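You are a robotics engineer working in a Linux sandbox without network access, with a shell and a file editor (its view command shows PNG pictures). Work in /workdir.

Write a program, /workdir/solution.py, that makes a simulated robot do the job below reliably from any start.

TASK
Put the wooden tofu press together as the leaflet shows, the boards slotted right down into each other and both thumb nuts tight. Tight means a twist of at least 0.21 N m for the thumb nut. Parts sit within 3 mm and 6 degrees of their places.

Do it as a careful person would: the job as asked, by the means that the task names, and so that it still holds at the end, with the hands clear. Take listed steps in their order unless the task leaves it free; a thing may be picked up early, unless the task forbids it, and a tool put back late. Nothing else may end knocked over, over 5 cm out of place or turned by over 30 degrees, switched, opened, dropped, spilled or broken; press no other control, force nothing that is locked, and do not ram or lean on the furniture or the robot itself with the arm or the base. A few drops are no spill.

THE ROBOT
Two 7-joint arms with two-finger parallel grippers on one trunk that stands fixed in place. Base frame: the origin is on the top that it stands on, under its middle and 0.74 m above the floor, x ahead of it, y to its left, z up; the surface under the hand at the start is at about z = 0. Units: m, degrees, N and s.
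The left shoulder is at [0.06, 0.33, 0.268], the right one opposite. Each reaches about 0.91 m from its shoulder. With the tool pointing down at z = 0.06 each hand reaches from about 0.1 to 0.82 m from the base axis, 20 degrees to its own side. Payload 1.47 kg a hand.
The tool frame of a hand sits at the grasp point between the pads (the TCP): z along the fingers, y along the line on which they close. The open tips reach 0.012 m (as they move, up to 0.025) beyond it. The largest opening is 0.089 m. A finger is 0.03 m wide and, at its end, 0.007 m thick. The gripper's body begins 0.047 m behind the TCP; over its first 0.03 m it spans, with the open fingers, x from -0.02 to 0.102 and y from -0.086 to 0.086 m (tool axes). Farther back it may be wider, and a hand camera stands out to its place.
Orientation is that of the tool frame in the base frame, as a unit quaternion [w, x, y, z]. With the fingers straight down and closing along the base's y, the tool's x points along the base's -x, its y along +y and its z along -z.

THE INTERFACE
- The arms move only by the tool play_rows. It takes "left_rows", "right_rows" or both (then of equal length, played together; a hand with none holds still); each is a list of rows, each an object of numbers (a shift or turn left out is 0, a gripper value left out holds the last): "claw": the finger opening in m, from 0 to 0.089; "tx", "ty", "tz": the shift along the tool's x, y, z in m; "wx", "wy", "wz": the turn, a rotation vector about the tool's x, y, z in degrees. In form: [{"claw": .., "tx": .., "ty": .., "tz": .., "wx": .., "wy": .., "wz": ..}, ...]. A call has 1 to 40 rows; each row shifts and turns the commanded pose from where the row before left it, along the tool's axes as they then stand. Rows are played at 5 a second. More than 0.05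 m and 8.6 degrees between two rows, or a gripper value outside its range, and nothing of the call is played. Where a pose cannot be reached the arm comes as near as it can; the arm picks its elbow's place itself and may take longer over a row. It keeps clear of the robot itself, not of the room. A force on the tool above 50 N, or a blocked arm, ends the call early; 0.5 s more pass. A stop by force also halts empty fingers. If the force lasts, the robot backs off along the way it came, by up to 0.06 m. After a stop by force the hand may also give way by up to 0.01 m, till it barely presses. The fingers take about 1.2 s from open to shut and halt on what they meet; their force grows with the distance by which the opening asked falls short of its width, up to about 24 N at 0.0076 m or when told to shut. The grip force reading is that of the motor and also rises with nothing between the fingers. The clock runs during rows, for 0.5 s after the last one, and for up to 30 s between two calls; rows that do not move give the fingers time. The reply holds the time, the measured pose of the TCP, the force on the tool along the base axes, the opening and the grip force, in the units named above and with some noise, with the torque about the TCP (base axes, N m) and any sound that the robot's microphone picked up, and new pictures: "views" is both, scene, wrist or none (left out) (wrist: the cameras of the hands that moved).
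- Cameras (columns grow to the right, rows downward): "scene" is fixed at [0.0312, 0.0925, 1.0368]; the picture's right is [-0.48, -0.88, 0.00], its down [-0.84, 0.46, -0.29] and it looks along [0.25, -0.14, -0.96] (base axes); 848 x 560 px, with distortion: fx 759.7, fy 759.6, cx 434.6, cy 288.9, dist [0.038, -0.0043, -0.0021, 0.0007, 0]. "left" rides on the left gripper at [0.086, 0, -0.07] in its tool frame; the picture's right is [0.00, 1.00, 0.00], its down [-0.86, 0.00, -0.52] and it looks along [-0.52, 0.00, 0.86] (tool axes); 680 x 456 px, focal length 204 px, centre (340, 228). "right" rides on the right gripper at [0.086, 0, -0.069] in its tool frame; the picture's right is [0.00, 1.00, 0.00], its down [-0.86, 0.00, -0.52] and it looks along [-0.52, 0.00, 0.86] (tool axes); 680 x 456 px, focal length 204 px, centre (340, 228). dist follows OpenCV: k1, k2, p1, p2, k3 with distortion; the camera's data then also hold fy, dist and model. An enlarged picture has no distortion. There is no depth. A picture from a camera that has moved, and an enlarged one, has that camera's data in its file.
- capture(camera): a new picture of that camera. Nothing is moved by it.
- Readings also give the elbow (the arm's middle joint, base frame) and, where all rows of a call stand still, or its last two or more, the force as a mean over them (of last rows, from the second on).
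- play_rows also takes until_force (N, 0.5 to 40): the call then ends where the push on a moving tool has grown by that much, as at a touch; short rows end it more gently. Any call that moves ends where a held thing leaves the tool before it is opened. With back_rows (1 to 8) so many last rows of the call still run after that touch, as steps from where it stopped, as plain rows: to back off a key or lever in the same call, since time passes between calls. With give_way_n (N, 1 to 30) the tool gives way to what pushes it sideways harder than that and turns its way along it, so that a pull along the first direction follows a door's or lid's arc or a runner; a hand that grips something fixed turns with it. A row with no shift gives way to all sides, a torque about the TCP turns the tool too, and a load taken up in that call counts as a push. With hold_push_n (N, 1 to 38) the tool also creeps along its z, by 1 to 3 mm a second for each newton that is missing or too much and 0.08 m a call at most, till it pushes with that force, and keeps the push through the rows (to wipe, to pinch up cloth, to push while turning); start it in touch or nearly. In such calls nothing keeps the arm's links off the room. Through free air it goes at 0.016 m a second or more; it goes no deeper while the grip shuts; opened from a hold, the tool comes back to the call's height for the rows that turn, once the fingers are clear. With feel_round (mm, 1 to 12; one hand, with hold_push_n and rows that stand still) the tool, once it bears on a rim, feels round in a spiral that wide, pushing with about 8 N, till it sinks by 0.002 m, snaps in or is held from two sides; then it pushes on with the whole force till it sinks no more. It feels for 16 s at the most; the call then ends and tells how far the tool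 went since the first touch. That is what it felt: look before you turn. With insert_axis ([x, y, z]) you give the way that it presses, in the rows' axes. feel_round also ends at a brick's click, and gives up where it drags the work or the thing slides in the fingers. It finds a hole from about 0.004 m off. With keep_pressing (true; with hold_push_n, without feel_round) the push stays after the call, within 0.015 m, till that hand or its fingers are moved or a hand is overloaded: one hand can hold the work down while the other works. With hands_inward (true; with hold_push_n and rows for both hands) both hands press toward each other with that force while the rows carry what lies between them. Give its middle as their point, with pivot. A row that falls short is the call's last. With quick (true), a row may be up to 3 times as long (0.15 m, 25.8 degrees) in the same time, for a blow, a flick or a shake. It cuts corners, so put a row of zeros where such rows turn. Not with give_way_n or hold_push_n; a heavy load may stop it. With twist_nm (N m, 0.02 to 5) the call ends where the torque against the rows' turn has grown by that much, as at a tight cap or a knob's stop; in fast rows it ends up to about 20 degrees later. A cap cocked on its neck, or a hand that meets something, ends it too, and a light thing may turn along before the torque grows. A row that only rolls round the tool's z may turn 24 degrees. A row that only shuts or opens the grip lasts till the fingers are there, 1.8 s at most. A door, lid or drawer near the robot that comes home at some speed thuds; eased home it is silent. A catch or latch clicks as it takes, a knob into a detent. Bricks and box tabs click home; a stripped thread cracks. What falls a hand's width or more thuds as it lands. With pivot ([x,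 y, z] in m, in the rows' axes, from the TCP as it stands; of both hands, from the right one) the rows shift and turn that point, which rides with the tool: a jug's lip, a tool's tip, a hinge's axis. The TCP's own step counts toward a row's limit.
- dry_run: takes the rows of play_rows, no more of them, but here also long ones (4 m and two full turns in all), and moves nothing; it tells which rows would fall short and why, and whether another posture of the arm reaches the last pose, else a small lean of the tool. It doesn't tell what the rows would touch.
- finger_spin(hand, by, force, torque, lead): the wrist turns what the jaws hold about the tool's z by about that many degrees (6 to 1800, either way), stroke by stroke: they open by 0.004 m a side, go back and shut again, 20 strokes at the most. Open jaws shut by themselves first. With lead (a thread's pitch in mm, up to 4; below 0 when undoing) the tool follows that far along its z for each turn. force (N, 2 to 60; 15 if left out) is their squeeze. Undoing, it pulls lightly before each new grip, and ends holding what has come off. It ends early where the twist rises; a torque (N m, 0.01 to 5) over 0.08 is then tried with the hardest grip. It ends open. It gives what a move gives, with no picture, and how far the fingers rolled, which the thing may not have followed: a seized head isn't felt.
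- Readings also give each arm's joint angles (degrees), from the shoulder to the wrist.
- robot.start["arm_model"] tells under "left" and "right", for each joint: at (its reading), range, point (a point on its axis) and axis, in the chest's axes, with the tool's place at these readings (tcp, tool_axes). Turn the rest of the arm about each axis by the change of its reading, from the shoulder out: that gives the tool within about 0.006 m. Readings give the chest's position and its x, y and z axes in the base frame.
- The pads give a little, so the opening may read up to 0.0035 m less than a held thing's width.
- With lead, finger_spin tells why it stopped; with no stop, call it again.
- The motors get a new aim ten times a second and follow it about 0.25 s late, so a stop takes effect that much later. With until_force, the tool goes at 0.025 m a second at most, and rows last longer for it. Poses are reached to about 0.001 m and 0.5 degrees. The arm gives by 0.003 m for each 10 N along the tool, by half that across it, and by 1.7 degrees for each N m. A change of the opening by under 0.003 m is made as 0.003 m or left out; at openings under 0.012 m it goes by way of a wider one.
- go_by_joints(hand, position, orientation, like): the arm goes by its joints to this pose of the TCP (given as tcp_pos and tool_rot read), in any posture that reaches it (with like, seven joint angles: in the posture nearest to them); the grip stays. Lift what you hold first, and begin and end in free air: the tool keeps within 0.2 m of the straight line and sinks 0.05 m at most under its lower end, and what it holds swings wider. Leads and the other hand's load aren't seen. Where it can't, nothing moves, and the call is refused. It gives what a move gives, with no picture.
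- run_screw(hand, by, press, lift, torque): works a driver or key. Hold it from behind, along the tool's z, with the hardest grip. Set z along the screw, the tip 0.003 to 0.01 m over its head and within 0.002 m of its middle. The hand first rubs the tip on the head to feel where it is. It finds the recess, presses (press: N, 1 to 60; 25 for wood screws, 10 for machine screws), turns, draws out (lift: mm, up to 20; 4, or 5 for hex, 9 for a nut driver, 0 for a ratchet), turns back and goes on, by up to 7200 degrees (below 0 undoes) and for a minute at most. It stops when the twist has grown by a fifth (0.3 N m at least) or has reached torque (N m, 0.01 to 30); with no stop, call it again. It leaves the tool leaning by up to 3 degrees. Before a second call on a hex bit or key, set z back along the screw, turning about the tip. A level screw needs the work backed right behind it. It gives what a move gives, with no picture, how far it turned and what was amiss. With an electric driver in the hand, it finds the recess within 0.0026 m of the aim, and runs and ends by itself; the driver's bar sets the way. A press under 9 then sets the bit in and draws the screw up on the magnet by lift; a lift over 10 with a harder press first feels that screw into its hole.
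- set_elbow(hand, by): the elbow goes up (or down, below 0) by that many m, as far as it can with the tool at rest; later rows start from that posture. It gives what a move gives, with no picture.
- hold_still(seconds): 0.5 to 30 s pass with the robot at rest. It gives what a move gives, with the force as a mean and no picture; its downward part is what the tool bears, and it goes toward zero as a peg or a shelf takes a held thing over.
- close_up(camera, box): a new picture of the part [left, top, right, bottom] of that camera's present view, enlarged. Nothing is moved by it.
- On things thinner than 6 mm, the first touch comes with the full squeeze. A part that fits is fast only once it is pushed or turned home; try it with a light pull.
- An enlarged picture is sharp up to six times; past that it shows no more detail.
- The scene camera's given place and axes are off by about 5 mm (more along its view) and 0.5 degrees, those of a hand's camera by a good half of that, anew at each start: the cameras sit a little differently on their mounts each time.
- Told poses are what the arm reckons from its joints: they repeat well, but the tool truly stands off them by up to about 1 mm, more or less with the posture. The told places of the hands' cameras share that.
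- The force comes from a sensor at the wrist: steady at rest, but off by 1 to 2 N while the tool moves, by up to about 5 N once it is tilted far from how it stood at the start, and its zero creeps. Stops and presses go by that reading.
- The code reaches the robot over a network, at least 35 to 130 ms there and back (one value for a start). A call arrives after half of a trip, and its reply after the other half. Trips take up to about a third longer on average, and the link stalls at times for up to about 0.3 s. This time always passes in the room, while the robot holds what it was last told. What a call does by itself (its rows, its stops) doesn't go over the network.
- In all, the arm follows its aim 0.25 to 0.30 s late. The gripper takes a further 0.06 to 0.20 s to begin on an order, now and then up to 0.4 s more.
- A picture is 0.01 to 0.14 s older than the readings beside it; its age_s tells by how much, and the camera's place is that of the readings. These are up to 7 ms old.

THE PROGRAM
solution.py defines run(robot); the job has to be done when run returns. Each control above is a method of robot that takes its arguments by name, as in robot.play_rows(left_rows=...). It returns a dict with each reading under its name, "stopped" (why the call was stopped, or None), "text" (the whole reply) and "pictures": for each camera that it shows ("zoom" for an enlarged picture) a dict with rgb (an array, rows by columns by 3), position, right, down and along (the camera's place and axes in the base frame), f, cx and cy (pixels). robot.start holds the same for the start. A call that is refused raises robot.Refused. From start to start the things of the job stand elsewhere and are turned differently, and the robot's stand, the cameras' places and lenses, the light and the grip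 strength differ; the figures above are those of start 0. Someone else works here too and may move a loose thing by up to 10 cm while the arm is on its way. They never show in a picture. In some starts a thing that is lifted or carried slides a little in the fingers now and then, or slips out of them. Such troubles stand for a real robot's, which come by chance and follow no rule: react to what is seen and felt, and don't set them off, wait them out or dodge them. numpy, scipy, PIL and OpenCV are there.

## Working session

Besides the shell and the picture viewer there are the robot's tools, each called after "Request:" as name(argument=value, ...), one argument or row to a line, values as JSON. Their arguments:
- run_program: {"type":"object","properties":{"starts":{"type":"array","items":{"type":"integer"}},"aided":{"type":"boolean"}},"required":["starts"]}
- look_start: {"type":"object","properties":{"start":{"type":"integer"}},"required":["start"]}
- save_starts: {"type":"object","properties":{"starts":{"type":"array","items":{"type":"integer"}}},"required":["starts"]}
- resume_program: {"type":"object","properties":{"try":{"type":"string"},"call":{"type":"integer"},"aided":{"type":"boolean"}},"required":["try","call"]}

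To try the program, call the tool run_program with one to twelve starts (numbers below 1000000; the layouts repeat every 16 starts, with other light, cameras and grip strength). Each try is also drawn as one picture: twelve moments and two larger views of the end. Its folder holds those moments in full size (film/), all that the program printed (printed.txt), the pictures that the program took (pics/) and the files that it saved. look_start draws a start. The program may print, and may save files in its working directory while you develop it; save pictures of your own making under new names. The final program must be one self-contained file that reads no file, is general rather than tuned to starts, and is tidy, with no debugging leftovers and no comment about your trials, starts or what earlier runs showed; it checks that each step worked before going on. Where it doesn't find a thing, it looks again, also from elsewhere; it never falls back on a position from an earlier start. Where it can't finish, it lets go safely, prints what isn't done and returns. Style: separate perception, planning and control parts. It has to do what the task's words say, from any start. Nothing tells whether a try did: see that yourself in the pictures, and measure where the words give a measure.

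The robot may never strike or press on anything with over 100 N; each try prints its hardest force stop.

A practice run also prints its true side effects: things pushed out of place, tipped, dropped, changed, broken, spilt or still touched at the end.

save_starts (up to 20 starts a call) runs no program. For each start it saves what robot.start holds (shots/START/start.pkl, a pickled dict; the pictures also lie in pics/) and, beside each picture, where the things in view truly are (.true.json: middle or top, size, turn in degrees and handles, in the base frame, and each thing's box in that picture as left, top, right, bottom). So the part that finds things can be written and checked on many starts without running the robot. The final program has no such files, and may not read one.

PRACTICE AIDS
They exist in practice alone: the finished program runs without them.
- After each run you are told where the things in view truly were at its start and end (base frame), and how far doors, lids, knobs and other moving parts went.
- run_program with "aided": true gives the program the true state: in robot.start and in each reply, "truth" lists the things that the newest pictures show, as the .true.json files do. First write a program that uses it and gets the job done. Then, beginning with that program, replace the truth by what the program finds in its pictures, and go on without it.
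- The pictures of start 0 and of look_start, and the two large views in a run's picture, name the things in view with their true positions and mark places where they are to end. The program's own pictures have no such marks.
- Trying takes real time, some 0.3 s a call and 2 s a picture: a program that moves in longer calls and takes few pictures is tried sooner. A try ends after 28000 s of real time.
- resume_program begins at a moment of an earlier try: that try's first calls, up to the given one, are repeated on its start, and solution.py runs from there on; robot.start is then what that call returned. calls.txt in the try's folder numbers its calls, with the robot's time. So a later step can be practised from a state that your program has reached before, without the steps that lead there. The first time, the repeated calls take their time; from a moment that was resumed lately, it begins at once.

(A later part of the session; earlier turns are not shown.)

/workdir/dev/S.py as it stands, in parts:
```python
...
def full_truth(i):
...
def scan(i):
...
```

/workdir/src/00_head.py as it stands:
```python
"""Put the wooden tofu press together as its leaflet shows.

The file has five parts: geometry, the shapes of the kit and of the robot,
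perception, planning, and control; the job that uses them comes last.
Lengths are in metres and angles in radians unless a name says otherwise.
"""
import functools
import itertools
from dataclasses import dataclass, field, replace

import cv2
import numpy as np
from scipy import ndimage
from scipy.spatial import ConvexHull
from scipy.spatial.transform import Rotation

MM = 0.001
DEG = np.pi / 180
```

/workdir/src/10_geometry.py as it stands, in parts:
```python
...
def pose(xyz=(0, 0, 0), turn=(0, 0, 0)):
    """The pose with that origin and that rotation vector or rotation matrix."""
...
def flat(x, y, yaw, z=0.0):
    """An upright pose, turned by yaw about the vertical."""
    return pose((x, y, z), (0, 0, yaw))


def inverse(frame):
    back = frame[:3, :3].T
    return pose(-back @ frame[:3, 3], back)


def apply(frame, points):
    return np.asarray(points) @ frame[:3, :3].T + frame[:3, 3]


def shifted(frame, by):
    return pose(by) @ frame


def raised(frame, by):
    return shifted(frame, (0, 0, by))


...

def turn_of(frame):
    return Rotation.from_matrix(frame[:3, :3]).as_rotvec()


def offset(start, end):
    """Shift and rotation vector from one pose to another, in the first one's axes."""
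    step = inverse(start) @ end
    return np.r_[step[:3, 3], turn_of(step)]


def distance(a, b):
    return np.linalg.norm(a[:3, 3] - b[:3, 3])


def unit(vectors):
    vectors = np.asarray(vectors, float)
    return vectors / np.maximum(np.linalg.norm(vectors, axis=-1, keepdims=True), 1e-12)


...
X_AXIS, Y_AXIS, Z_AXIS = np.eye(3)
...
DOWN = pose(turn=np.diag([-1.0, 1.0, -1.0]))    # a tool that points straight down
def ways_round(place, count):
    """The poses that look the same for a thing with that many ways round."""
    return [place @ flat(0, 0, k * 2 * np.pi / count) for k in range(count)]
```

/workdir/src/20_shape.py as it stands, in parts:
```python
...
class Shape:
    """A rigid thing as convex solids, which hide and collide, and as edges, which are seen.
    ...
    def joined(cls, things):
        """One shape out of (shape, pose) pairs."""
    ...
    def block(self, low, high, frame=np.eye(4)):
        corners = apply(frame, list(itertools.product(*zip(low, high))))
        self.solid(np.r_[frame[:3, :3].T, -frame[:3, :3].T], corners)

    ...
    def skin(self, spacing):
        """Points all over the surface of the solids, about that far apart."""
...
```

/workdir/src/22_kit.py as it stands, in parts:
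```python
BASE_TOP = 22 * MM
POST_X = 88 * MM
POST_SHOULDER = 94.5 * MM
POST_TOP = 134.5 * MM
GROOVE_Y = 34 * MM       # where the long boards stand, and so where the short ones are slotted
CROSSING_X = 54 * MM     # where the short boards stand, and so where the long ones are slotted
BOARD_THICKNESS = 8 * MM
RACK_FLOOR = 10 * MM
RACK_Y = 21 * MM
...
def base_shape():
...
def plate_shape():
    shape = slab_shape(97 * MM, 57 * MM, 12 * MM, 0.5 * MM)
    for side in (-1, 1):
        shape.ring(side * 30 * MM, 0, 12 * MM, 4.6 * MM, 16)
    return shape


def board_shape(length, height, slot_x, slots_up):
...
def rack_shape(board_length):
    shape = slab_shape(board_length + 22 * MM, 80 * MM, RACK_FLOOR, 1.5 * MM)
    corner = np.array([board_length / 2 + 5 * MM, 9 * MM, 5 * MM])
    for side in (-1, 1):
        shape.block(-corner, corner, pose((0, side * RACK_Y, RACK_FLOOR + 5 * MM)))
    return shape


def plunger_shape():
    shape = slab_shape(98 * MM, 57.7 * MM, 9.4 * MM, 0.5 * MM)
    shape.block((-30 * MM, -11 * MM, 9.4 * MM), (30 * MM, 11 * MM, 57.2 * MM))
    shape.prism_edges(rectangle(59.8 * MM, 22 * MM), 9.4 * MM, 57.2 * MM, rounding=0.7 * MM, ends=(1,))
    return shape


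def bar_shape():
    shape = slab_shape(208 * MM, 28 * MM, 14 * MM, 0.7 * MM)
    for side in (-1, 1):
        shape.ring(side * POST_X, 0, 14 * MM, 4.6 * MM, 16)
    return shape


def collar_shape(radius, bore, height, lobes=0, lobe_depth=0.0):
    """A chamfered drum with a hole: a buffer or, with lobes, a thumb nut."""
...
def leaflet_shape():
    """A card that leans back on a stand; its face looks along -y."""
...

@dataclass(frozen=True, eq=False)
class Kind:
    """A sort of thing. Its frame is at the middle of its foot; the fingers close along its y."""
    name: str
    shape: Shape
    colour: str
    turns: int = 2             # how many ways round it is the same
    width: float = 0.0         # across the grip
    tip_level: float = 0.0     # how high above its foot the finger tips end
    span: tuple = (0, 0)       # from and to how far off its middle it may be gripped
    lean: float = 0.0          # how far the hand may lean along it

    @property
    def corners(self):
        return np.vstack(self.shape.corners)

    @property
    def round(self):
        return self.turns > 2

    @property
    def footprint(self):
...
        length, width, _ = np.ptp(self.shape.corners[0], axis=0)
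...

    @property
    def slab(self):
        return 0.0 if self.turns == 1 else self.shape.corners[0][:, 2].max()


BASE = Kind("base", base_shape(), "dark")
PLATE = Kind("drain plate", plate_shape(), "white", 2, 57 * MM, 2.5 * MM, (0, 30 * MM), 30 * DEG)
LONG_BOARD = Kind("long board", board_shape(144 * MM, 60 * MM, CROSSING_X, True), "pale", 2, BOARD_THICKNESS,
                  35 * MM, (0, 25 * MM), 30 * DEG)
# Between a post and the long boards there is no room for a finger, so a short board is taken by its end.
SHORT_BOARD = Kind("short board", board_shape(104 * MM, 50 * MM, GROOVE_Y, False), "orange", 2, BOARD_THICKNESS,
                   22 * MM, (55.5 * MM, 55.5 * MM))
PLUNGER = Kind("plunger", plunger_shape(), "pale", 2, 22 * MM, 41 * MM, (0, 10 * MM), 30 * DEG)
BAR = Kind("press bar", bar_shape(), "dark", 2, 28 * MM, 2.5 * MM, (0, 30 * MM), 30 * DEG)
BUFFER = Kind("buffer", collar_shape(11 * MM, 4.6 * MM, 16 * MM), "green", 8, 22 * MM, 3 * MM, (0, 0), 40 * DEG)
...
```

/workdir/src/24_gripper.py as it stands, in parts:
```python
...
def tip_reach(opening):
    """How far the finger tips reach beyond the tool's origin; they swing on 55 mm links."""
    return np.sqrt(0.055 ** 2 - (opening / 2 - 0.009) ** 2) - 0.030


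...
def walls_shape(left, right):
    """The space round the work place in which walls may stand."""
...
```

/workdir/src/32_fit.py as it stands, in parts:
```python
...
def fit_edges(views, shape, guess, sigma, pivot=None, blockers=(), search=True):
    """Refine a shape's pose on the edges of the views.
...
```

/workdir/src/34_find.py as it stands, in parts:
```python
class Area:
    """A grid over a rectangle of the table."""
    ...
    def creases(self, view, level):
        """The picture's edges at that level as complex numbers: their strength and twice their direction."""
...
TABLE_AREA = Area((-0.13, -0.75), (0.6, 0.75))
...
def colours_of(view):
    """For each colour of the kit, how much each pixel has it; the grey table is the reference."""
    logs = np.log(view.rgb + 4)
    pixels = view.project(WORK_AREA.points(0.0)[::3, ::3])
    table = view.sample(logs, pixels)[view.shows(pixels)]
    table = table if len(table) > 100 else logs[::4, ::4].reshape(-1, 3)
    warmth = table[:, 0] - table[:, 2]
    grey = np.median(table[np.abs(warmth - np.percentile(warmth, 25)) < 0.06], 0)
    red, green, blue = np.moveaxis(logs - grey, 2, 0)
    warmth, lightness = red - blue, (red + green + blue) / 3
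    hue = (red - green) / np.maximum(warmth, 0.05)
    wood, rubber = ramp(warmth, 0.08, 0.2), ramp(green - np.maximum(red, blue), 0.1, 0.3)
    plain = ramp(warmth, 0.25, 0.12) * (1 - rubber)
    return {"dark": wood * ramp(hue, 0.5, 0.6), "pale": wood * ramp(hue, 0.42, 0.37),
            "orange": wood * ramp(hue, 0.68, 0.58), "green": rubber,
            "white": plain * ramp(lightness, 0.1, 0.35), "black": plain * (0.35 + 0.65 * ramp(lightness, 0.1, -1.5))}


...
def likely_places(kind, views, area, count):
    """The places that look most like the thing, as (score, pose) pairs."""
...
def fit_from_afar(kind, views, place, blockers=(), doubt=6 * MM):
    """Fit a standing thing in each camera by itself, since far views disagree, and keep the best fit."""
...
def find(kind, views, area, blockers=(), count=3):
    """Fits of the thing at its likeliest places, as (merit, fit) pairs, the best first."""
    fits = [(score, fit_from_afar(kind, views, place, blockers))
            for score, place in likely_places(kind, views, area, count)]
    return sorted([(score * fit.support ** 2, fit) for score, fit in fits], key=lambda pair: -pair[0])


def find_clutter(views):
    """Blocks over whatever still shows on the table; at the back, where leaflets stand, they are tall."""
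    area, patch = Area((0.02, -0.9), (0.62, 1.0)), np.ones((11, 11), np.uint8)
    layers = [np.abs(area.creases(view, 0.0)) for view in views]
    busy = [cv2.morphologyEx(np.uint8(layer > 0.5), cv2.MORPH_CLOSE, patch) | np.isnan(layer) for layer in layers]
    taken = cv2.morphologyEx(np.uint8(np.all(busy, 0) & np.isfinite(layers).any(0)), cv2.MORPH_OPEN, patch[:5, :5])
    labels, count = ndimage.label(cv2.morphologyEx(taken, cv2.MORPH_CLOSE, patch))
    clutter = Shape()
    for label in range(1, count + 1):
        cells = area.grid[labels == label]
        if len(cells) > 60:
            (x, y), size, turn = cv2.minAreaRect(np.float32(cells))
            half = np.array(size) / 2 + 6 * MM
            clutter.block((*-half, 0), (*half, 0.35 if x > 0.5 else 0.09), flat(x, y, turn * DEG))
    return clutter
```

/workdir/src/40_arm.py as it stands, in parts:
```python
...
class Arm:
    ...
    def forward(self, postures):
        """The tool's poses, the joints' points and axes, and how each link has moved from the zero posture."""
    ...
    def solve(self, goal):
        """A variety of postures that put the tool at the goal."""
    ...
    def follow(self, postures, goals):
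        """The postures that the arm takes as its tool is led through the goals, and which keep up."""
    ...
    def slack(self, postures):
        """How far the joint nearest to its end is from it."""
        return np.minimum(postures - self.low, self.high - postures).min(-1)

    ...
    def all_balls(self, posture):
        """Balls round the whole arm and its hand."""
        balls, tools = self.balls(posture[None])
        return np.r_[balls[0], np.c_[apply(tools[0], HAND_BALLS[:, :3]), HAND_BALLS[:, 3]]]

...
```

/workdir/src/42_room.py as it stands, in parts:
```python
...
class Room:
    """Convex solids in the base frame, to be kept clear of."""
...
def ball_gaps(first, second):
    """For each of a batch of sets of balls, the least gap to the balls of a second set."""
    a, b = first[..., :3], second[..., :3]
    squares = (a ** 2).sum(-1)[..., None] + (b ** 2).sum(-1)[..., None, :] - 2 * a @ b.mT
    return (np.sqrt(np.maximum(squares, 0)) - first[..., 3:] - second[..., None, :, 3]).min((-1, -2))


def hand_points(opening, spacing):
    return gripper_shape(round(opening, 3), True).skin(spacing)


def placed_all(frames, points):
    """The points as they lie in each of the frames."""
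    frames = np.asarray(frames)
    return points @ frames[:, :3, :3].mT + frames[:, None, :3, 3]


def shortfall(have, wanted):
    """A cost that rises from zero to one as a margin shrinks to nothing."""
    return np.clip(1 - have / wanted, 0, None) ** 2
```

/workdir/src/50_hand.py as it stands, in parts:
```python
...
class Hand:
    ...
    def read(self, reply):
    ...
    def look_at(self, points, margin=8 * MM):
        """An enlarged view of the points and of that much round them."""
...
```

```bash
cd /workdir; python3 - <<'E'
import pickle
s=pickle.load(open('shots/0/start.pkl','rb')); print(s['arm_model']['left']['range'])
E
python3 - <<'E'
import re
s=open('/workdir/src/34_find.py').read()
a=s.index("def find_clutter")
s=s[:a]+'''def find_clutter(views):
    """Blocks over whatever still shows on the table; at the back, where leaflets stand, they are tall."""
    area, patch = Area((0.02, -0.8), (0.62, 0.8)), np.ones((11, 11), np.uint8)
    layers = [np.abs(area.creases(view, 0.0)) for view in views]
    busy = [cv2.morphologyEx(np.uint8(layer > 0.5), cv2.MORPH_CLOSE, patch) | np.isnan(layer) for layer in layers]
    taken = cv2.morphologyEx(np.uint8(np.all(busy, 0) & np.isfinite(layers).any(0)), cv2.MORPH_OPEN, patch[:5, :5])
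    cells, clutter = area.grid[taken > 0], Shape()
    squares = np.floor(cells / 0.1)
    for square in np.unique(squares, axis=0):
        inside = cells[(squares == square).all(1)]
        if len(inside) > 40:
            low, high = inside.min(0) - 6 * MM, inside.max(0) + 6 * MM
            clutter.block((*low, 0), (*high, 0.35 if low[0] > 0.48 else 0.09))
    return clutter
'''
open('/workdir/src/34_find.py','w').write(s)

s=open('/workdir/src/22_kit.py').read()
a=s.index("@dataclass(frozen=True, eq=False)\nclass Kind")
s=s[:a]+'''@dataclass(frozen=True, eq=False)
class Kind:
    """A sort of thing. Its frame is at the middle of its foot; the fingers close along its y."""
    name: str
    shape: Shape
    colour: str
    turns: int = 2             # how many ways round it is the same
    width: float = 0.0         # across the grip
    tip_level: float = 0.0     # how high above its foot the finger tips end
    span: tuple = (0, 0)       # from and to how far off its middle it may be gripped
    lean: float = 0.0          # how far the hand may lean along it
    soft: bool = False

    @property
    def corners(self):
        return np.vstack(self.shape.corners)

    @property
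    def round(self):
        return self.turns > 2

    @property
    def footprint(self):
        """Length, width and the y of the middle of what it is first known by: its slab, or a card's foot."""
        length, width, _ = np.ptp(self.shape.corners[0], axis=0)
        return (length, 0.012, 0.006 - width / 2) if self.turns == 1 else (length, width, 0.0)

    @property
    def slab(self):
        return 0.0 if self.turns == 1 else self.shape.corners[0][:, 2].max()

    def carrying(self, things):
        """This thing with others on it, given as (kind, pose) pairs in its frame."""
        shapes = [(self.shape, np.eye(4))] + [(kind.shape, place) for kind, place in things]
        return replace(self, shape=Shape.joined(shapes))


BASE = Kind("base", base_shape(), "dark")
PLATE = Kind("drain plate", plate_shape(), "white", 2, 57 * MM, 2.5 * MM, (0, 30 * MM), 30 * DEG)
LONG_BOARD = Kind("long board", board_shape(144 * MM, 60 * MM, CROSSING_X, True), "pale", 2, BOARD_THICKNESS,
                  35 * MM, (0, 25 * MM), 30 * DEG)
SHORT_BOARD = Kind("short board", board_shape(104 * MM, 50 * MM, GROOVE_Y, False), "orange", 2, BOARD_THICKNESS,
                   25 * MM, (0, 40 * MM), 30 * DEG)
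PLUNGER = Kind("plunger", plunger_shape(), "pale", 2, 22 * MM, 41 * MM, (0, 10 * MM), 30 * DEG)
BAR = Kind("press bar", bar_shape(), "dark", 2, 28 * MM, 2.5 * MM, (0, 30 * MM), 30 * DEG)
BUFFER = Kind("buffer", collar_shape(11 * MM, 4.6 * MM, 16 * MM), "green", 8, 22 * MM, 3 * MM, (0, 0), 40 * DEG, True)
NUT = Kind("thumb nut", collar_shape(16 * MM, 4.35 * MM, 18 * MM, 8, 0.065), "black", 8, 31 * MM, 3 * MM, (0, 0),
           40 * DEG)
LEAFLET = Kind("leaflet", leaflet_shape(), "white", 1)
RACKS = {LONG_BOARD: Kind("long rack", rack_shape(144 * MM), "orange"),
         SHORT_BOARD: Kind("short rack", rack_shape(104 * MM), "orange")}
RACK_SLOTS = [pose((0, side * RACK_Y, RACK_FLOOR)) for side in (-1, 1)]


@dataclass(frozen=True, eq=False)
class Step:
    """Setting a part down: on its seat in the base's frame or, out of the leaflet's steps, on the table."""
    kind: Kind
    seat: np.ndarray
    gates: tuple = (0.0,)      # the heights above the seat at which it enters something, the highest first
    push: float = 5.0          # newtons
    hold: Kind = None          # the part with a narrower choice of grasps, where the seat asks for that
    screwed: bool = False


def both_sides(kind, x, y, z, yaw, *rest, **named):
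    return [Step(kind, flat(side * x, side * y, yaw, z), *rest, **named) for side in (-1, 1)]


STEPS = [
    Step(PLATE, flat(0, 0, 0, BASE_TOP), (9 * MM,), 10.0),
    *both_sides(LONG_BOARD, 0, GROOVE_Y, 12 * MM, 0, (22 * MM, 10 * MM), 10.0),
    # Between a post and the long boards there is no room for a finger, so a short board is held by its end.
    *both_sides(SHORT_BOARD, CROSSING_X, 0, BASE_TOP, 90 * DEG, (50 * MM, 25 * MM), 4.0,
                replace(SHORT_BOARD, tip_level=22 * MM, span=(55.5 * MM, 55.5 * MM), lean=0.0)),
    Step(PLUNGER, flat(0, 0, 0, 34 * MM), (38 * MM,), 8.0),
    Step(BAR, flat(0, 0, 0, POST_SHOULDER), (POST_TOP - POST_SHOULDER,), 10.0),
    *both_sides(BUFFER, POST_X, 0, POST_SHOULDER + 14 * MM, 0, (26 * MM,), 6.0),
    *both_sides(NUT, POST_X, 0, POST_SHOULDER + 30 * MM, 0, (10 * MM,), 4.0, replace(NUT, lean=0.0), screwed=True),
]
'''
open('/workdir/src/22_kit.py','w').write(s)

s=open('/workdir/src/10_geometry.py').read()
s=s.replace('''def distance(a, b):''','''def between(start, end, share):
    """The pose that lies that share of the way from one pose to another."""
    step = share * offset(start, end)
    return start @ pose(step[:3], step[3:])


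def distance(a, b):''')
s=s.replace('''def turn_of(frame):''','''def tilt_of(frame):
    return np.arccos(np.clip(frame[2, 2], -1, 1))


def turn_of(frame):''')
open('/workdir/src/10_geometry.py','w').write(s)
s=open('/workdir/src/00_head.py').read()
s=s.replace("from scipy.spatial import ConvexHull","from scipy.sparse.csgraph import dijkstra\nfrom scipy.spatial import ConvexHull")
open('/workdir/src/00_head.py','w').write(s)
E
cat > src/38_world.py <<'E'
@dataclass(eq=False)
class Thing:
    kind: Kind
    pose: np.ndarray


@dataclass
class World:
    """What is known of the work place."""
    walls: Shape
    clutter: Shape                                  # things of no known shape
    base: Thing = None
    loose: list = field(default_factory=list)       # parts that wait to be built in
    built: list = field(default_factory=list)       # parts on the base, with poses in its frame
    standing: list = field(default_factory=list)    # the racks and the leaflet

    @classmethod
    def unseen(cls, free_ys):
        """Before the first look, the whole table may be taken; the room is as wide as the given places show."""
        clutter = Shape()
        clutter.block((-0.2, -1, 0), (0.7, 1, 0.14))
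        clutter.block((0.47, -1, 0), (0.7, 1, 0.27))
        return cls(walls_shape(max(0.55, max(free_ys) + 0.15), min(-0.48, min(free_ys) - 0.15)), clutter)

    def built_solids(self):
        return [(thing.kind.shape, self.base.pose @ thing.pose) for thing in self.built]

    def seen_solids(self, without=None):
        """The things whose shapes are known, as (shape, pose) pairs."""
        things = [thing for thing in (self.base, *self.loose, *self.standing) if thing not in (None, without)]
        return [(thing.kind.shape, thing.pose) for thing in things] + self.built_solids() + [(MAST, np.eye(4))]

    def solids(self, without=None):
        """All that the robot has to keep off, except the table."""
        return self.seen_solids(without) + [(self.clutter, np.eye(4)), (self.walls, np.eye(4))]


class Survey:
    """Takes stock of the table from far views: wide ones, and sharper ones of the work area."""

    LEAST_MERIT = 0.17

    def __init__(self, wide, sharp):
        self.wide, self.sharp = wide, sharp

    def cover(self, things):
        for view in self.wide + self.sharp:
            view.cover(things)

    def best(self, options):
        """Of the (merit, things) options, the things of the best one, if that is good enough."""
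        merit, things = max(options, key=lambda option: option[0], default=(0, []))
        things = things if merit > self.LEAST_MERIT else []
        self.cover([(thing.kind.shape, thing.pose) for thing in things])
        return things

    def base(self, built):
        press = replace(BASE.carrying([(thing.kind, thing.pose) for thing in built]), colour="wood" if built else "dark")
        options = []
        for score, place in likely_places(press, self.sharp, TABLE_AREA, 3):
            for way in ways_round(place, 2 if built else 1):
                fit = fit_from_afar(press, self.sharp, way)
                options.append((score * fit.support ** 2, [Thing(press, fit.pose)]))
        return next((Thing(BASE, thing.pose) for thing in self.best(options)), None)

    def rack(self, board, wanted):
        """A board's rack, followed by the boards in it."""
        rack, options = RACKS[board], []
        for score, place in likely_places(rack, self.sharp, TABLE_AREA, 3):
            for count in range(wanted + 1):
                for slots in itertools.combinations(RACK_SLOTS, count):
                    fit = fit_from_afar(rack.carrying([(board, slot) for slot in slots]), self.sharp, place)
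                    things = [Thing(rack, fit.pose)] + [Thing(board, fit.pose @ slot) for slot in slots]
                    options.append((score * fit.support ** 2, things))
        return self.best(options)

    def leaflet(self, base):
        area = Area((0.4, base.pose[1, 3] - 0.3), (0.7, base.pose[1, 3] + 0.3))
        return self.best([(merit, [Thing(LEAFLET, fit.pose)]) for merit, fit in find(LEAFLET, self.wide, area)])

    def parts(self, kind, wanted):
        found = find(kind, self.sharp, TABLE_AREA, count=2 + 3 * wanted if kind.round else 3)
        things = []
        for merit, fit in found:
            if len(things) < wanted and all(distance(fit.pose, thing.pose) > kind.width / 2 for thing in things):
                things += self.best([(merit, [Thing(kind, fit.pose)])])
        return things

    def update(self, world, wanted):
        """Fill in the world, in which the wanted kinds should lie loose; tells whether the base was found."""
        base = self.base(world.built)
        if not base:
            return False
        world.base, world.standing, world.loose = base, self.leaflet(base), []
        for board in RACKS:
            things = self.rack(board, wanted.count(board))
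            world.standing += things[:1]
            world.loose += things[1:]
        for kind in (PLUNGER, BAR, PLATE, BUFFER, NUT):
            if kind in wanted:
                world.loose += self.parts(kind, wanted.count(kind))
        world.clutter = find_clutter([view.cover(world.seen_solids(), grow=15 * MM) for view in self.wide])
        return True


def sight_loose(hand, world, thing, place, doubt):
    """A close look at a part that should rest near that place."""
    kind = thing.kind
    view = hand.look_at(apply(place, kind.corners), 2 * doubt + 4 * MM)
    sigma = [doubt, doubt, 1 * MM, 0, 0, 20 * DEG * (kind is NUT) if kind.round else doubt / 0.12]
    return fit_edges([view], kind.shape, place, sigma, flat(*place[:2, 3], 0, place[2, 3]),
                     [hand.blocker] + world.seen_solids(thing))


def sight_held(hand, world, views, doubt):
    """Where the hand's part is; it can slide between the pads, but hardly across them."""
    kind = hand.load.kind
    sigma = [doubt, 0.4 * MM, doubt, 0.3 * DEG, doubt / 0.05, 10 * DEG * (kind is NUT) if kind.round else 0.3 * DEG]
    return fit_edges(views, kind.shape, hand.tool @ hand.load.pose, sigma, hand.tool,
                     [hand.blocker] + world.seen_solids())


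def sight_base(hand, world, views, doubt):
    blockers = [hand.blocker] + world.built_solids()
    if hand.load:
        blockers.append((hand.load.kind.shape, hand.tool @ hand.load.pose))
    sigma = [doubt, doubt, 1 * MM, 0.1 * DEG, 0.1 * DEG, doubt / 0.17]
    return fit_edges(views, BASE.shape, world.base.pose, sigma, None, blockers)


def sight_seated(hand, world, views, kind, place):
    """How a part that has been let go sits near its place."""
    sigma = [1.5 * MM, 1.5 * MM, 3 * MM, 2 * DEG, 2 * DEG, 20 * DEG * (kind is NUT) if kind.round else 1 * DEG]
    return fit_edges(views, kind.shape, place, sigma, None, [hand.blocker] + world.seen_solids())
E
sed -i 's/return {"dark": wood/return {"wood": wood, "dark": wood/' src/34_find.py
cat > src/44_plan.py <<'E'
FINGER_SLACK = 14 * MM     # how much wider than the part the fingers come and go
CARRY_LEVEL = 0.18         # the height of a part's foot between its places
PICK_LIFT = 15 * MM        # a part first goes straight up by this much
PICK_HOVER = 60 * MM       # and from there back along the tool, to where the hand has its first close look
PLACE_HOVER = 22 * MM      # how far above its first touch a part is lined up
STROKE = 90 * DEG          # how far the wrist turns a nut at one go
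PARKED = np.radians([80, -5, -80, 45, 0, 130, 0])    # upright, with the shoulder's bulge turned to the back


@dataclass
class Way:
    """Tool poses: those that lead in from free air, and those at the goal, where room is tight."""
    aloft: list
    tight: list


@dataclass
class Reach:
    """The posture from which an arm goes in to a part's pose."""
    cost: float
    posture: np.ndarray
    part: np.ndarray


@dataclass
class Transfer:
    """How one arm takes a thing; held is the thing's pose in the tool's frame."""
    cost: float
    arm: Arm
    thing: Thing
    held: np.ndarray
    pick: Reach


def grasps(kind):
    """Ways to hold a part, as (cost, the part's pose in the tool's frame), the plainest first."""
    leans = np.arange(-kind.lean, kind.lean + 1e-6, 10 * DEG if kind.round else 5 * DEG)
    shifts = np.arange(kind.span[0], kind.span[1] + 1e-6, 5 * MM)
    options = []
    for lean, shift in itertools.product(leans, np.union1d(-shifts, shifts)):
        tool = DOWN @ pose(turn=(0, lean, 0))
        downhill = -np.sign(tool[2, 0])
        pinch = apply(tool, (downhill * min(abs(lean) / (30 * DEG), 1) * 8 * MM, 0, tip_reach(kind.width)))
        lowest = apply(tool, (downhill * FINGER_HALF_WIDTH, 0, tip_reach(kind.width)))
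        tool[:3, 3] = shift - pinch[0], 0, kind.tip_level - lowest[2]
        options.append((abs(lean) / (50 * DEG) + (abs(shift) - kind.span[0]) / 0.06, inverse(tool)))
    return sorted(options, key=lambda option: option[0])


def aloft(tool, held):
    return raised(tool, max(CARRY_LEVEL - (tool @ held)[2, 3], 0.02))


def pick_way(source, held):
    grip = source @ inverse(held)
    lifted = raised(grip, PICK_LIFT)
    hover = lifted @ pose((0, 0, -PICK_HOVER))
    return Way([aloft(hover, held), hover, lifted], [grip])


def place_way(target, held, step):
    seated = target @ inverse(held)
    hover = raised(seated, step.gates[0] + PLACE_HOVER)
    rolls = np.linspace(0, 1.25 * STROKE, 6) if step.screwed else [0.0]
    return Way([aloft(hover, held), hover], [target @ flat(0, 0, -roll) @ inverse(held) for roll in rolls])


def filled_in(poses, step):
    """The poses with more between them."""
    filled = [poses[0]]
    for start, end in zip(poses, poses[1:]):
        filled += [between(start, end, share) for share in np.linspace(0, 1, int(distance(start, end) / step) + 2)[1:]]
    return filled


def cheapest(options):
    return min(filter(None, options), key=lambda option: option.cost, default=None)


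class Planner:
    """Finds grasps, postures and routes that keep clear of the world and of the robot itself."""

    def __init__(self, arms, world):
        self.arms, self.world = arms, world

    @staticmethod
    def strain(arm, postures):
        """The cost of postures that are twisted, near a joint's end, or straight at the wrist."""
        twist = np.clip(np.abs(postures[..., [2, 4, 6]]) - (0.3, 0.5, 1.6), 0, None) @ (0.3, 0.15, 0.08)
        return twist + shortfall(arm.slack(postures), 20 * DEG) + shortfall(np.abs(postures[..., 5]), 20 * DEG)

    def gaps(self, arm, postures, other_posture, room, points):
        """For each posture, the least gap of the links to anything and of the hand to the arms."""
        balls, tools = arm.balls(postures)
        moving = balls[:, BALL_LINKS >= 2]
        hand = placed_all(tools, points)
        hand = np.concatenate([hand, np.zeros_like(hand[..., :1])], 2)
        other = next(other for other in self.arms if other is not arm).all_balls(other_posture)
        return np.min([room.gaps(moving[..., :3], moving[..., 3]).min(1), (moving[..., 2] - moving[..., 3]).min(1),
                       ball_gaps(moving, other), ball_gaps(balls[:, BALL_LINKS >= 5], balls[:, BALL_LINKS <= 2]),
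                       ball_gaps(hand, other), ball_gaps(hand, balls[:, BALL_LINKS <= 3])], 0)

    def posture_for(self, arm, way, room, opening):
        """The cost and the best posture from which the arm can lead its tool along the way."""
        poses = (way.aloft + way.tight)[::-1]
        postures = arm.solve(poses[0])
        if not len(postures):
            return np.inf, None
        track, keeps_up = arm.follow(postures, filled_in(poses, 0.05))
        gaps = self.gaps(arm, track.reshape(-1, 7), PARKED, room, hand_points(opening, 0.025))
        gaps = gaps.reshape(track.shape[:2]).min(1)
        costs = self.strain(arm, track).max(1) + 1.5 * shortfall(gaps, 0.04)
        costs[~keeps_up | (gaps < 6 * MM) | (arm.slack(track).min(1) < 4 * DEG)] = np.inf
        return costs.min(), track[costs.argmin(), -1]

    @staticmethod
    def crowding(way, kind, held, room):
        """The cost of a way for the hand and its part; infinite where either would touch something."""
        opening = kind.width + FINGER_SLACK
        points = hand_points(opening, 5 * MM)
        points = points[points[:, 2] > -0.135]
        near_tips = points[:, 2] > tip_reach(opening) - 0.025
        gaps = room.gaps(placed_all(way.tight, points), far=0.012)
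        if gaps.min() < 1.5 * MM:
            return np.inf
        hand = room.gaps(placed_all(filled_in(way.aloft, 0.03), hand_points(opening, 8 * MM)), far=0.012).min()
        part = room.gaps(placed_all([tool @ held for tool in filled_in(way.aloft, 0.015)], kind.shape.skin(8 * MM)))
        least = min((gaps + 7 * MM * near_tips).min(), hand)
        return np.inf if min(hand, part.min()) < 1.5 * MM else 3 * shortfall(least, 0.011)

    def ways_in(self, kind, place, held, room, make_way):
        """For each way round of the part, (crowding, the part's pose, way), the freest first."""
        ways = [(part, make_way(part, held)) for part in ways_round(place, kind.turns)]
        return sorted([(self.crowding(way, kind, held, room), part, way) for part, way in ways], key=lambda o: o[0])

    def reach(self, arm, kind, options, room):
        """The cheapest of the ways in for one arm, if it has one."""
        best = None
        for crowding, part, way in options:
            if crowding + 0.05 >= (best.cost if best else np.inf):
                break
            cost, posture = self.posture_for(arm, way, room, kind.width + FINGER_SLACK)
            cost += crowding + max(0.0, -arm.side * part[1, 3])
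            if cost < (best.cost if best else np.inf):
                best = Reach(cost, posture, part)
        return best

    def placing(self, arm, held, step, target):
        """How the arm sets down the part that it holds, if it can."""
        room = Room(self.world.solids())
        options = self.ways_in(step.kind, target, held, room, functools.partial(place_way, step=step))
        return self.reach(arm, step.kind, options, room)

    def transfer(self, thing, step, target, source=None):
        """The best way to take the thing, from where it is or from another source, to the target."""
        kind, room, best = thing.kind, Room(self.world.solids(thing)), None
        for cost, held in grasps(step.hold or kind):
            bound = best.cost - 0.1 if best else np.inf
            if cost > bound - 0.15:
                break
            places = self.ways_in(kind, target, held, room, functools.partial(place_way, step=step))
            if cost + places[0][0] >= bound:
                continue
            picks = self.ways_in(kind, thing.pose if source is None else source, held, room, pick_way)
            for arm in self.arms if cost + places[0][0] + picks[0][0] < bound else []:
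                pick = self.reach(arm, kind, picks, room)
                place = pick and self.reach(arm, kind, places, room)
                if place:
                    best = cheapest([best, Transfer(cost + pick.cost + place.cost, arm, thing, held, pick)])
        return best

    def stopovers(self, kind, step, target):
        """Free places on the table from which a part of that kind can be taken to the target, the best first."""
        spots = np.mgrid[0.15:0.46:0.025, -0.55:0.5:0.025, 0.005:0.006].reshape(3, -1).T
        needed = kind.footprint[0] / 2 + 0.02
        room = Room(self.world.solids()).gaps(spots, far=needed + 0.04) - needed
        bearings = spots[:, :2] - np.where(spots[:, 1:2] > 0, *(arm.shoulder[:2] for arm in self.arms))
        stretch = np.linalg.norm(bearings, axis=1)
        costs = np.abs(stretch - 0.33) + 0.3 * np.linalg.norm(spots - target[:3, 3], axis=1) - 3 * room
        costs[(room < 0) | (stretch < 0.2)] = np.inf
        for _ in range(6):
            if np.isinf(costs.min()):
                return
            spot, bearing = spots[costs.argmin()], np.arctan2(*bearings[costs.argmin()][::-1])
            costs[np.linalg.norm(spots - spot, axis=1) < 0.07] = np.inf
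            for yaw in [bearing] if kind.round else bearing + np.array([0, 90, 45, -45]) * DEG:
                place = flat(*spot[:2], yaw)
                if self.transfer(Thing(kind, place), step, target):
                    yield place

    def route(self, arm, start, goal, other_posture, points):
        """Postures to pass through on a free way between two postures, if there is one.

        The points cover the hand and its load, in the tool's frame.
        """
        room = Room(self.world.solids())

        def gaps(postures):
            hand = placed_all(arm.forward(postures)[0], points)
            return np.min([self.gaps(arm, postures, other_posture, room, points), room.gaps(hand).min(1),
                           hand[..., 2].min(1) - 0.1], 0)

        @functools.cache
        def free(i, j):
            span = np.abs(nodes[j] - nodes[i]).max()
            shares = np.linspace(0, 1, int(span / (4 * DEG)) + 2)
            wanted = np.full(len(shares), 0.02)
            for node, way in ((i, shares * span), (j, (1 - shares) * span)):
                if node < 2:
                    wanted = np.minimum(wanted, ends[node] - 3 * MM + 0.015 * way)
            return (gaps(nodes[i] + np.outer(shares, nodes[j] - nodes[i])) > wanted).all()

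        ends, detours = gaps(np.array([start, goal])), self.detours(arm, start, goal)
        nodes = np.r_[[start, goal], detours[gaps(detours) > 0.025]]
        lengths = np.linalg.norm((nodes[:, None] - nodes) * (1, 1, 1, 1, 0.5, 0.5, 0.2), axis=2) + 0.2
        for _ in range(500):
            previous, route = dijkstra(lengths, indices=1, return_predecessors=True)[1], [0]
            if previous[0] < 0:
                break
            while route[-1] != 1:
                route.append(previous[route[-1]])
            blocked = next((leg for leg in zip(route, route[1:]) if not free(*sorted(leg))), None)
            if not blocked:
                return list(nodes[route[1:]])
            lengths[blocked], lengths[blocked[::-1]] = 0, 0
        return None

    @staticmethod
    def detours(arm, start, goal):
        """Postures that may help to get round something: higher up, further out, parked, and some near those."""
        detours = [PARKED, start, goal]
        for posture in (start, goal, (start + goal) / 2):
            tool = arm.forward(posture[None])[0][0]
            inward = unit((0.3, 0.1 * arm.side, tool[2, 3]) - tool[:3, 3])
            for shift in (0.08 * Z_AXIS, 0.18 * Z_AXIS, 0.08 * (inward + Z_AXIS), 0.16 * inward + 0.08 * Z_AXIS):
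                track, keeps_up = arm.follow(posture[None], filled_in([tool, shifted(tool, shift)], 0.06))
                detours += [track[0, -1]] if keeps_up[0] else []
        detours = np.array([np.r_[detour[:6], end[6]] for detour in detours for end in (start, goal)])
        strays = np.repeat(detours, 2, 0) + np.random.default_rng(0).normal(0, 15 * DEG, (2 * len(detours), 7))
        detours = np.r_[detours, strays]
        return detours[arm.slack(detours) > 4 * DEG]
E
cat > dev/W.py <<'E'
# dev: a World from the truth
def world_from(things):
    w=World(None,Shape()); seen=set()
    kinds={'drain plate':PLATE,'long side board':LONG_BOARD,'short end board':SHORT_BOARD,'wooden plunger':PLUNGER,'press bar':BAR,'rubber buffer':BUFFER,'thumb nut':NUT}
    for t in things:
        key=(t['name'],tuple(t['centre']))
        if key in seen: continue
        seen.add(key); T=flat(t['centre'][0],t['centre'][1],t['yaw']*DEG,t['foot_top_z'][0])
        if t['name']=='tofu press base': w.base=Thing(BASE,T)
        elif t['name'] in kinds: w.loose.append(Thing(kinds[t['name']],T))
        elif t['name']=='leaflet': w.standing.append(Thing(LEAFLET,T))
        elif 'board rack' not in t['name']:
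            s=np.array(t['size']); w.clutter.block(-s/2*(1,1,0),s*(.5,.5,1),T)
    for k,r in RACKS.items():
        b=[t.pose for t in w.loose if t.kind is k]
        if b: w.standing.append(Thing(r,pose(np.mean([p[:3,3] for p in b],0)*(1,1,0),b[0][:3,:3])))
    ys=[t.pose[1,3] for t in w.loose+w.standing]; w.walls=walls_shape(max(.55,max(ys)+.2),min(-.48,min(ys)-.2))
    return w
E
cat > dev/plan_test.py <<'E'
exec(open('dev/S.py').read())
for i in map(int,sys.argv[1:]):
    s=pickle.load(open(f'shots/{i}/start.pkl','rb')); w=world_from(full_truth(i)); chest=pose(s['chest position']); T0=time.time()
    if i!=11:
        wide,til=scan(i); w2=World(w.walls,Shape()); Survey(wide,til).update(w2,[st.kind for st in STEPS])
        err=[min([distance(t.pose,u.pose) for u in [w2.base]+w2.loose+w2.standing if u.kind is t.kind]+[9]) for t in [w.base]+w.loose+w.standing]
        print(i,'survey worst %.0f mm, clutter %d, %.0fs'%(max(err)*1e3,len(w2.clutter.corners),time.time()-T0),end=' '); w=w2
    arms=[Arm(s['arm_model'][h],chest) for h in('left','right')]; P=Planner(arms,w); out=[]
    for st in STEPS:
        c=[t for t in w.loose if t.kind is st.kind]; tg=w.base.pose@st.seat; t0=time.time(); o=''
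        tr=cheapest(P.transfer(t,st,tg) for t in c)
        if not tr:
            tr=next(filter(None,(cheapest(P.transfer(t,Step(st.kind,None),spot) for t in c) for spot in P.stopovers(st.kind,st,tg))),None); o='RELAY '
        if tr:
            w.loose.remove(tr.thing)
            pts=np.r_[hand_points(st.kind.width,.018),apply(tr.held,st.kind.shape.skin(.012))]
            r1=P.route(tr.arm,PARKED,tr.pick.posture,PARKED,hand_points(st.kind.width+.014,.018))
            r2=[0] if o else P.route(tr.arm,tr.pick.posture,P.placing(tr.arm,tr.held,st,tg).posture,PARKED,pts)
            if o or not r1 or not r2 or tr.cost>2.5 or time.time()-t0>10: out.append(o+'%s %s c%.1f r%s%s %.0fs'%(st.kind.name[:5],'L' if tr.arm.side>0 else 'R',tr.cost,len(r1) if r1 else 'X',len(r2) if r2 else 'X',time.time()-t0))
        else: out.append('%s NONE %s %.0fs'%(st.kind.name[:5],c[0].pose[:2,3],time.time()-t0)); w.loose.remove(c[0])
        w.built.append(Thing(st.kind,st.seat))
    print(' | '.join(out),'total %.0fs'%(time.time()-T0),flush=True)
E
export OMP_NUM_THREADS=1; timeout 570 python3 dev/plan_test.py 0 1 2 3 4 5 6 7 > /tmp/o1 2>&1 & timeout 570 python3 dev/plan_test.py 8 9 10 11 12 13 14 15 > /tmp/o2 2>&1; wait; cat /tmp/o1 /tmp/o2
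```

```text
[[-175.0, 175.0], [-116.0, 118.0], [-175.0, 175.0], [-3.0, 181.0], [-175.0, 175.0], [-95.0, 178.0], [-175.0, 175.0]]
0 survey worst 43 mm, clutter 19, 17s Traceback (most recent call last):
  File "/workdir/dev/plan_test.py", line 20, in <module>
    else: out.append('%s NONE %s %.0fs'%(st.kind.name[:5],c[0].pose[:2,3],time.time()-t0)); w.loose.remove(c[0])
                                                          ~^^^
IndexError: list index out of range
8 survey worst 44 mm, clutter 17, 16s Traceback (most recent call last):
  File "/workdir/dev/plan_test.py", line 20, in <module>
    else: out.append('%s NONE %s %.0fs'%(st.kind.name[:5],c[0].pose[:2,3],time.time()-t0)); w.loose.remove(c[0])
                                                          ~^^^
IndexError: list index out of range
```

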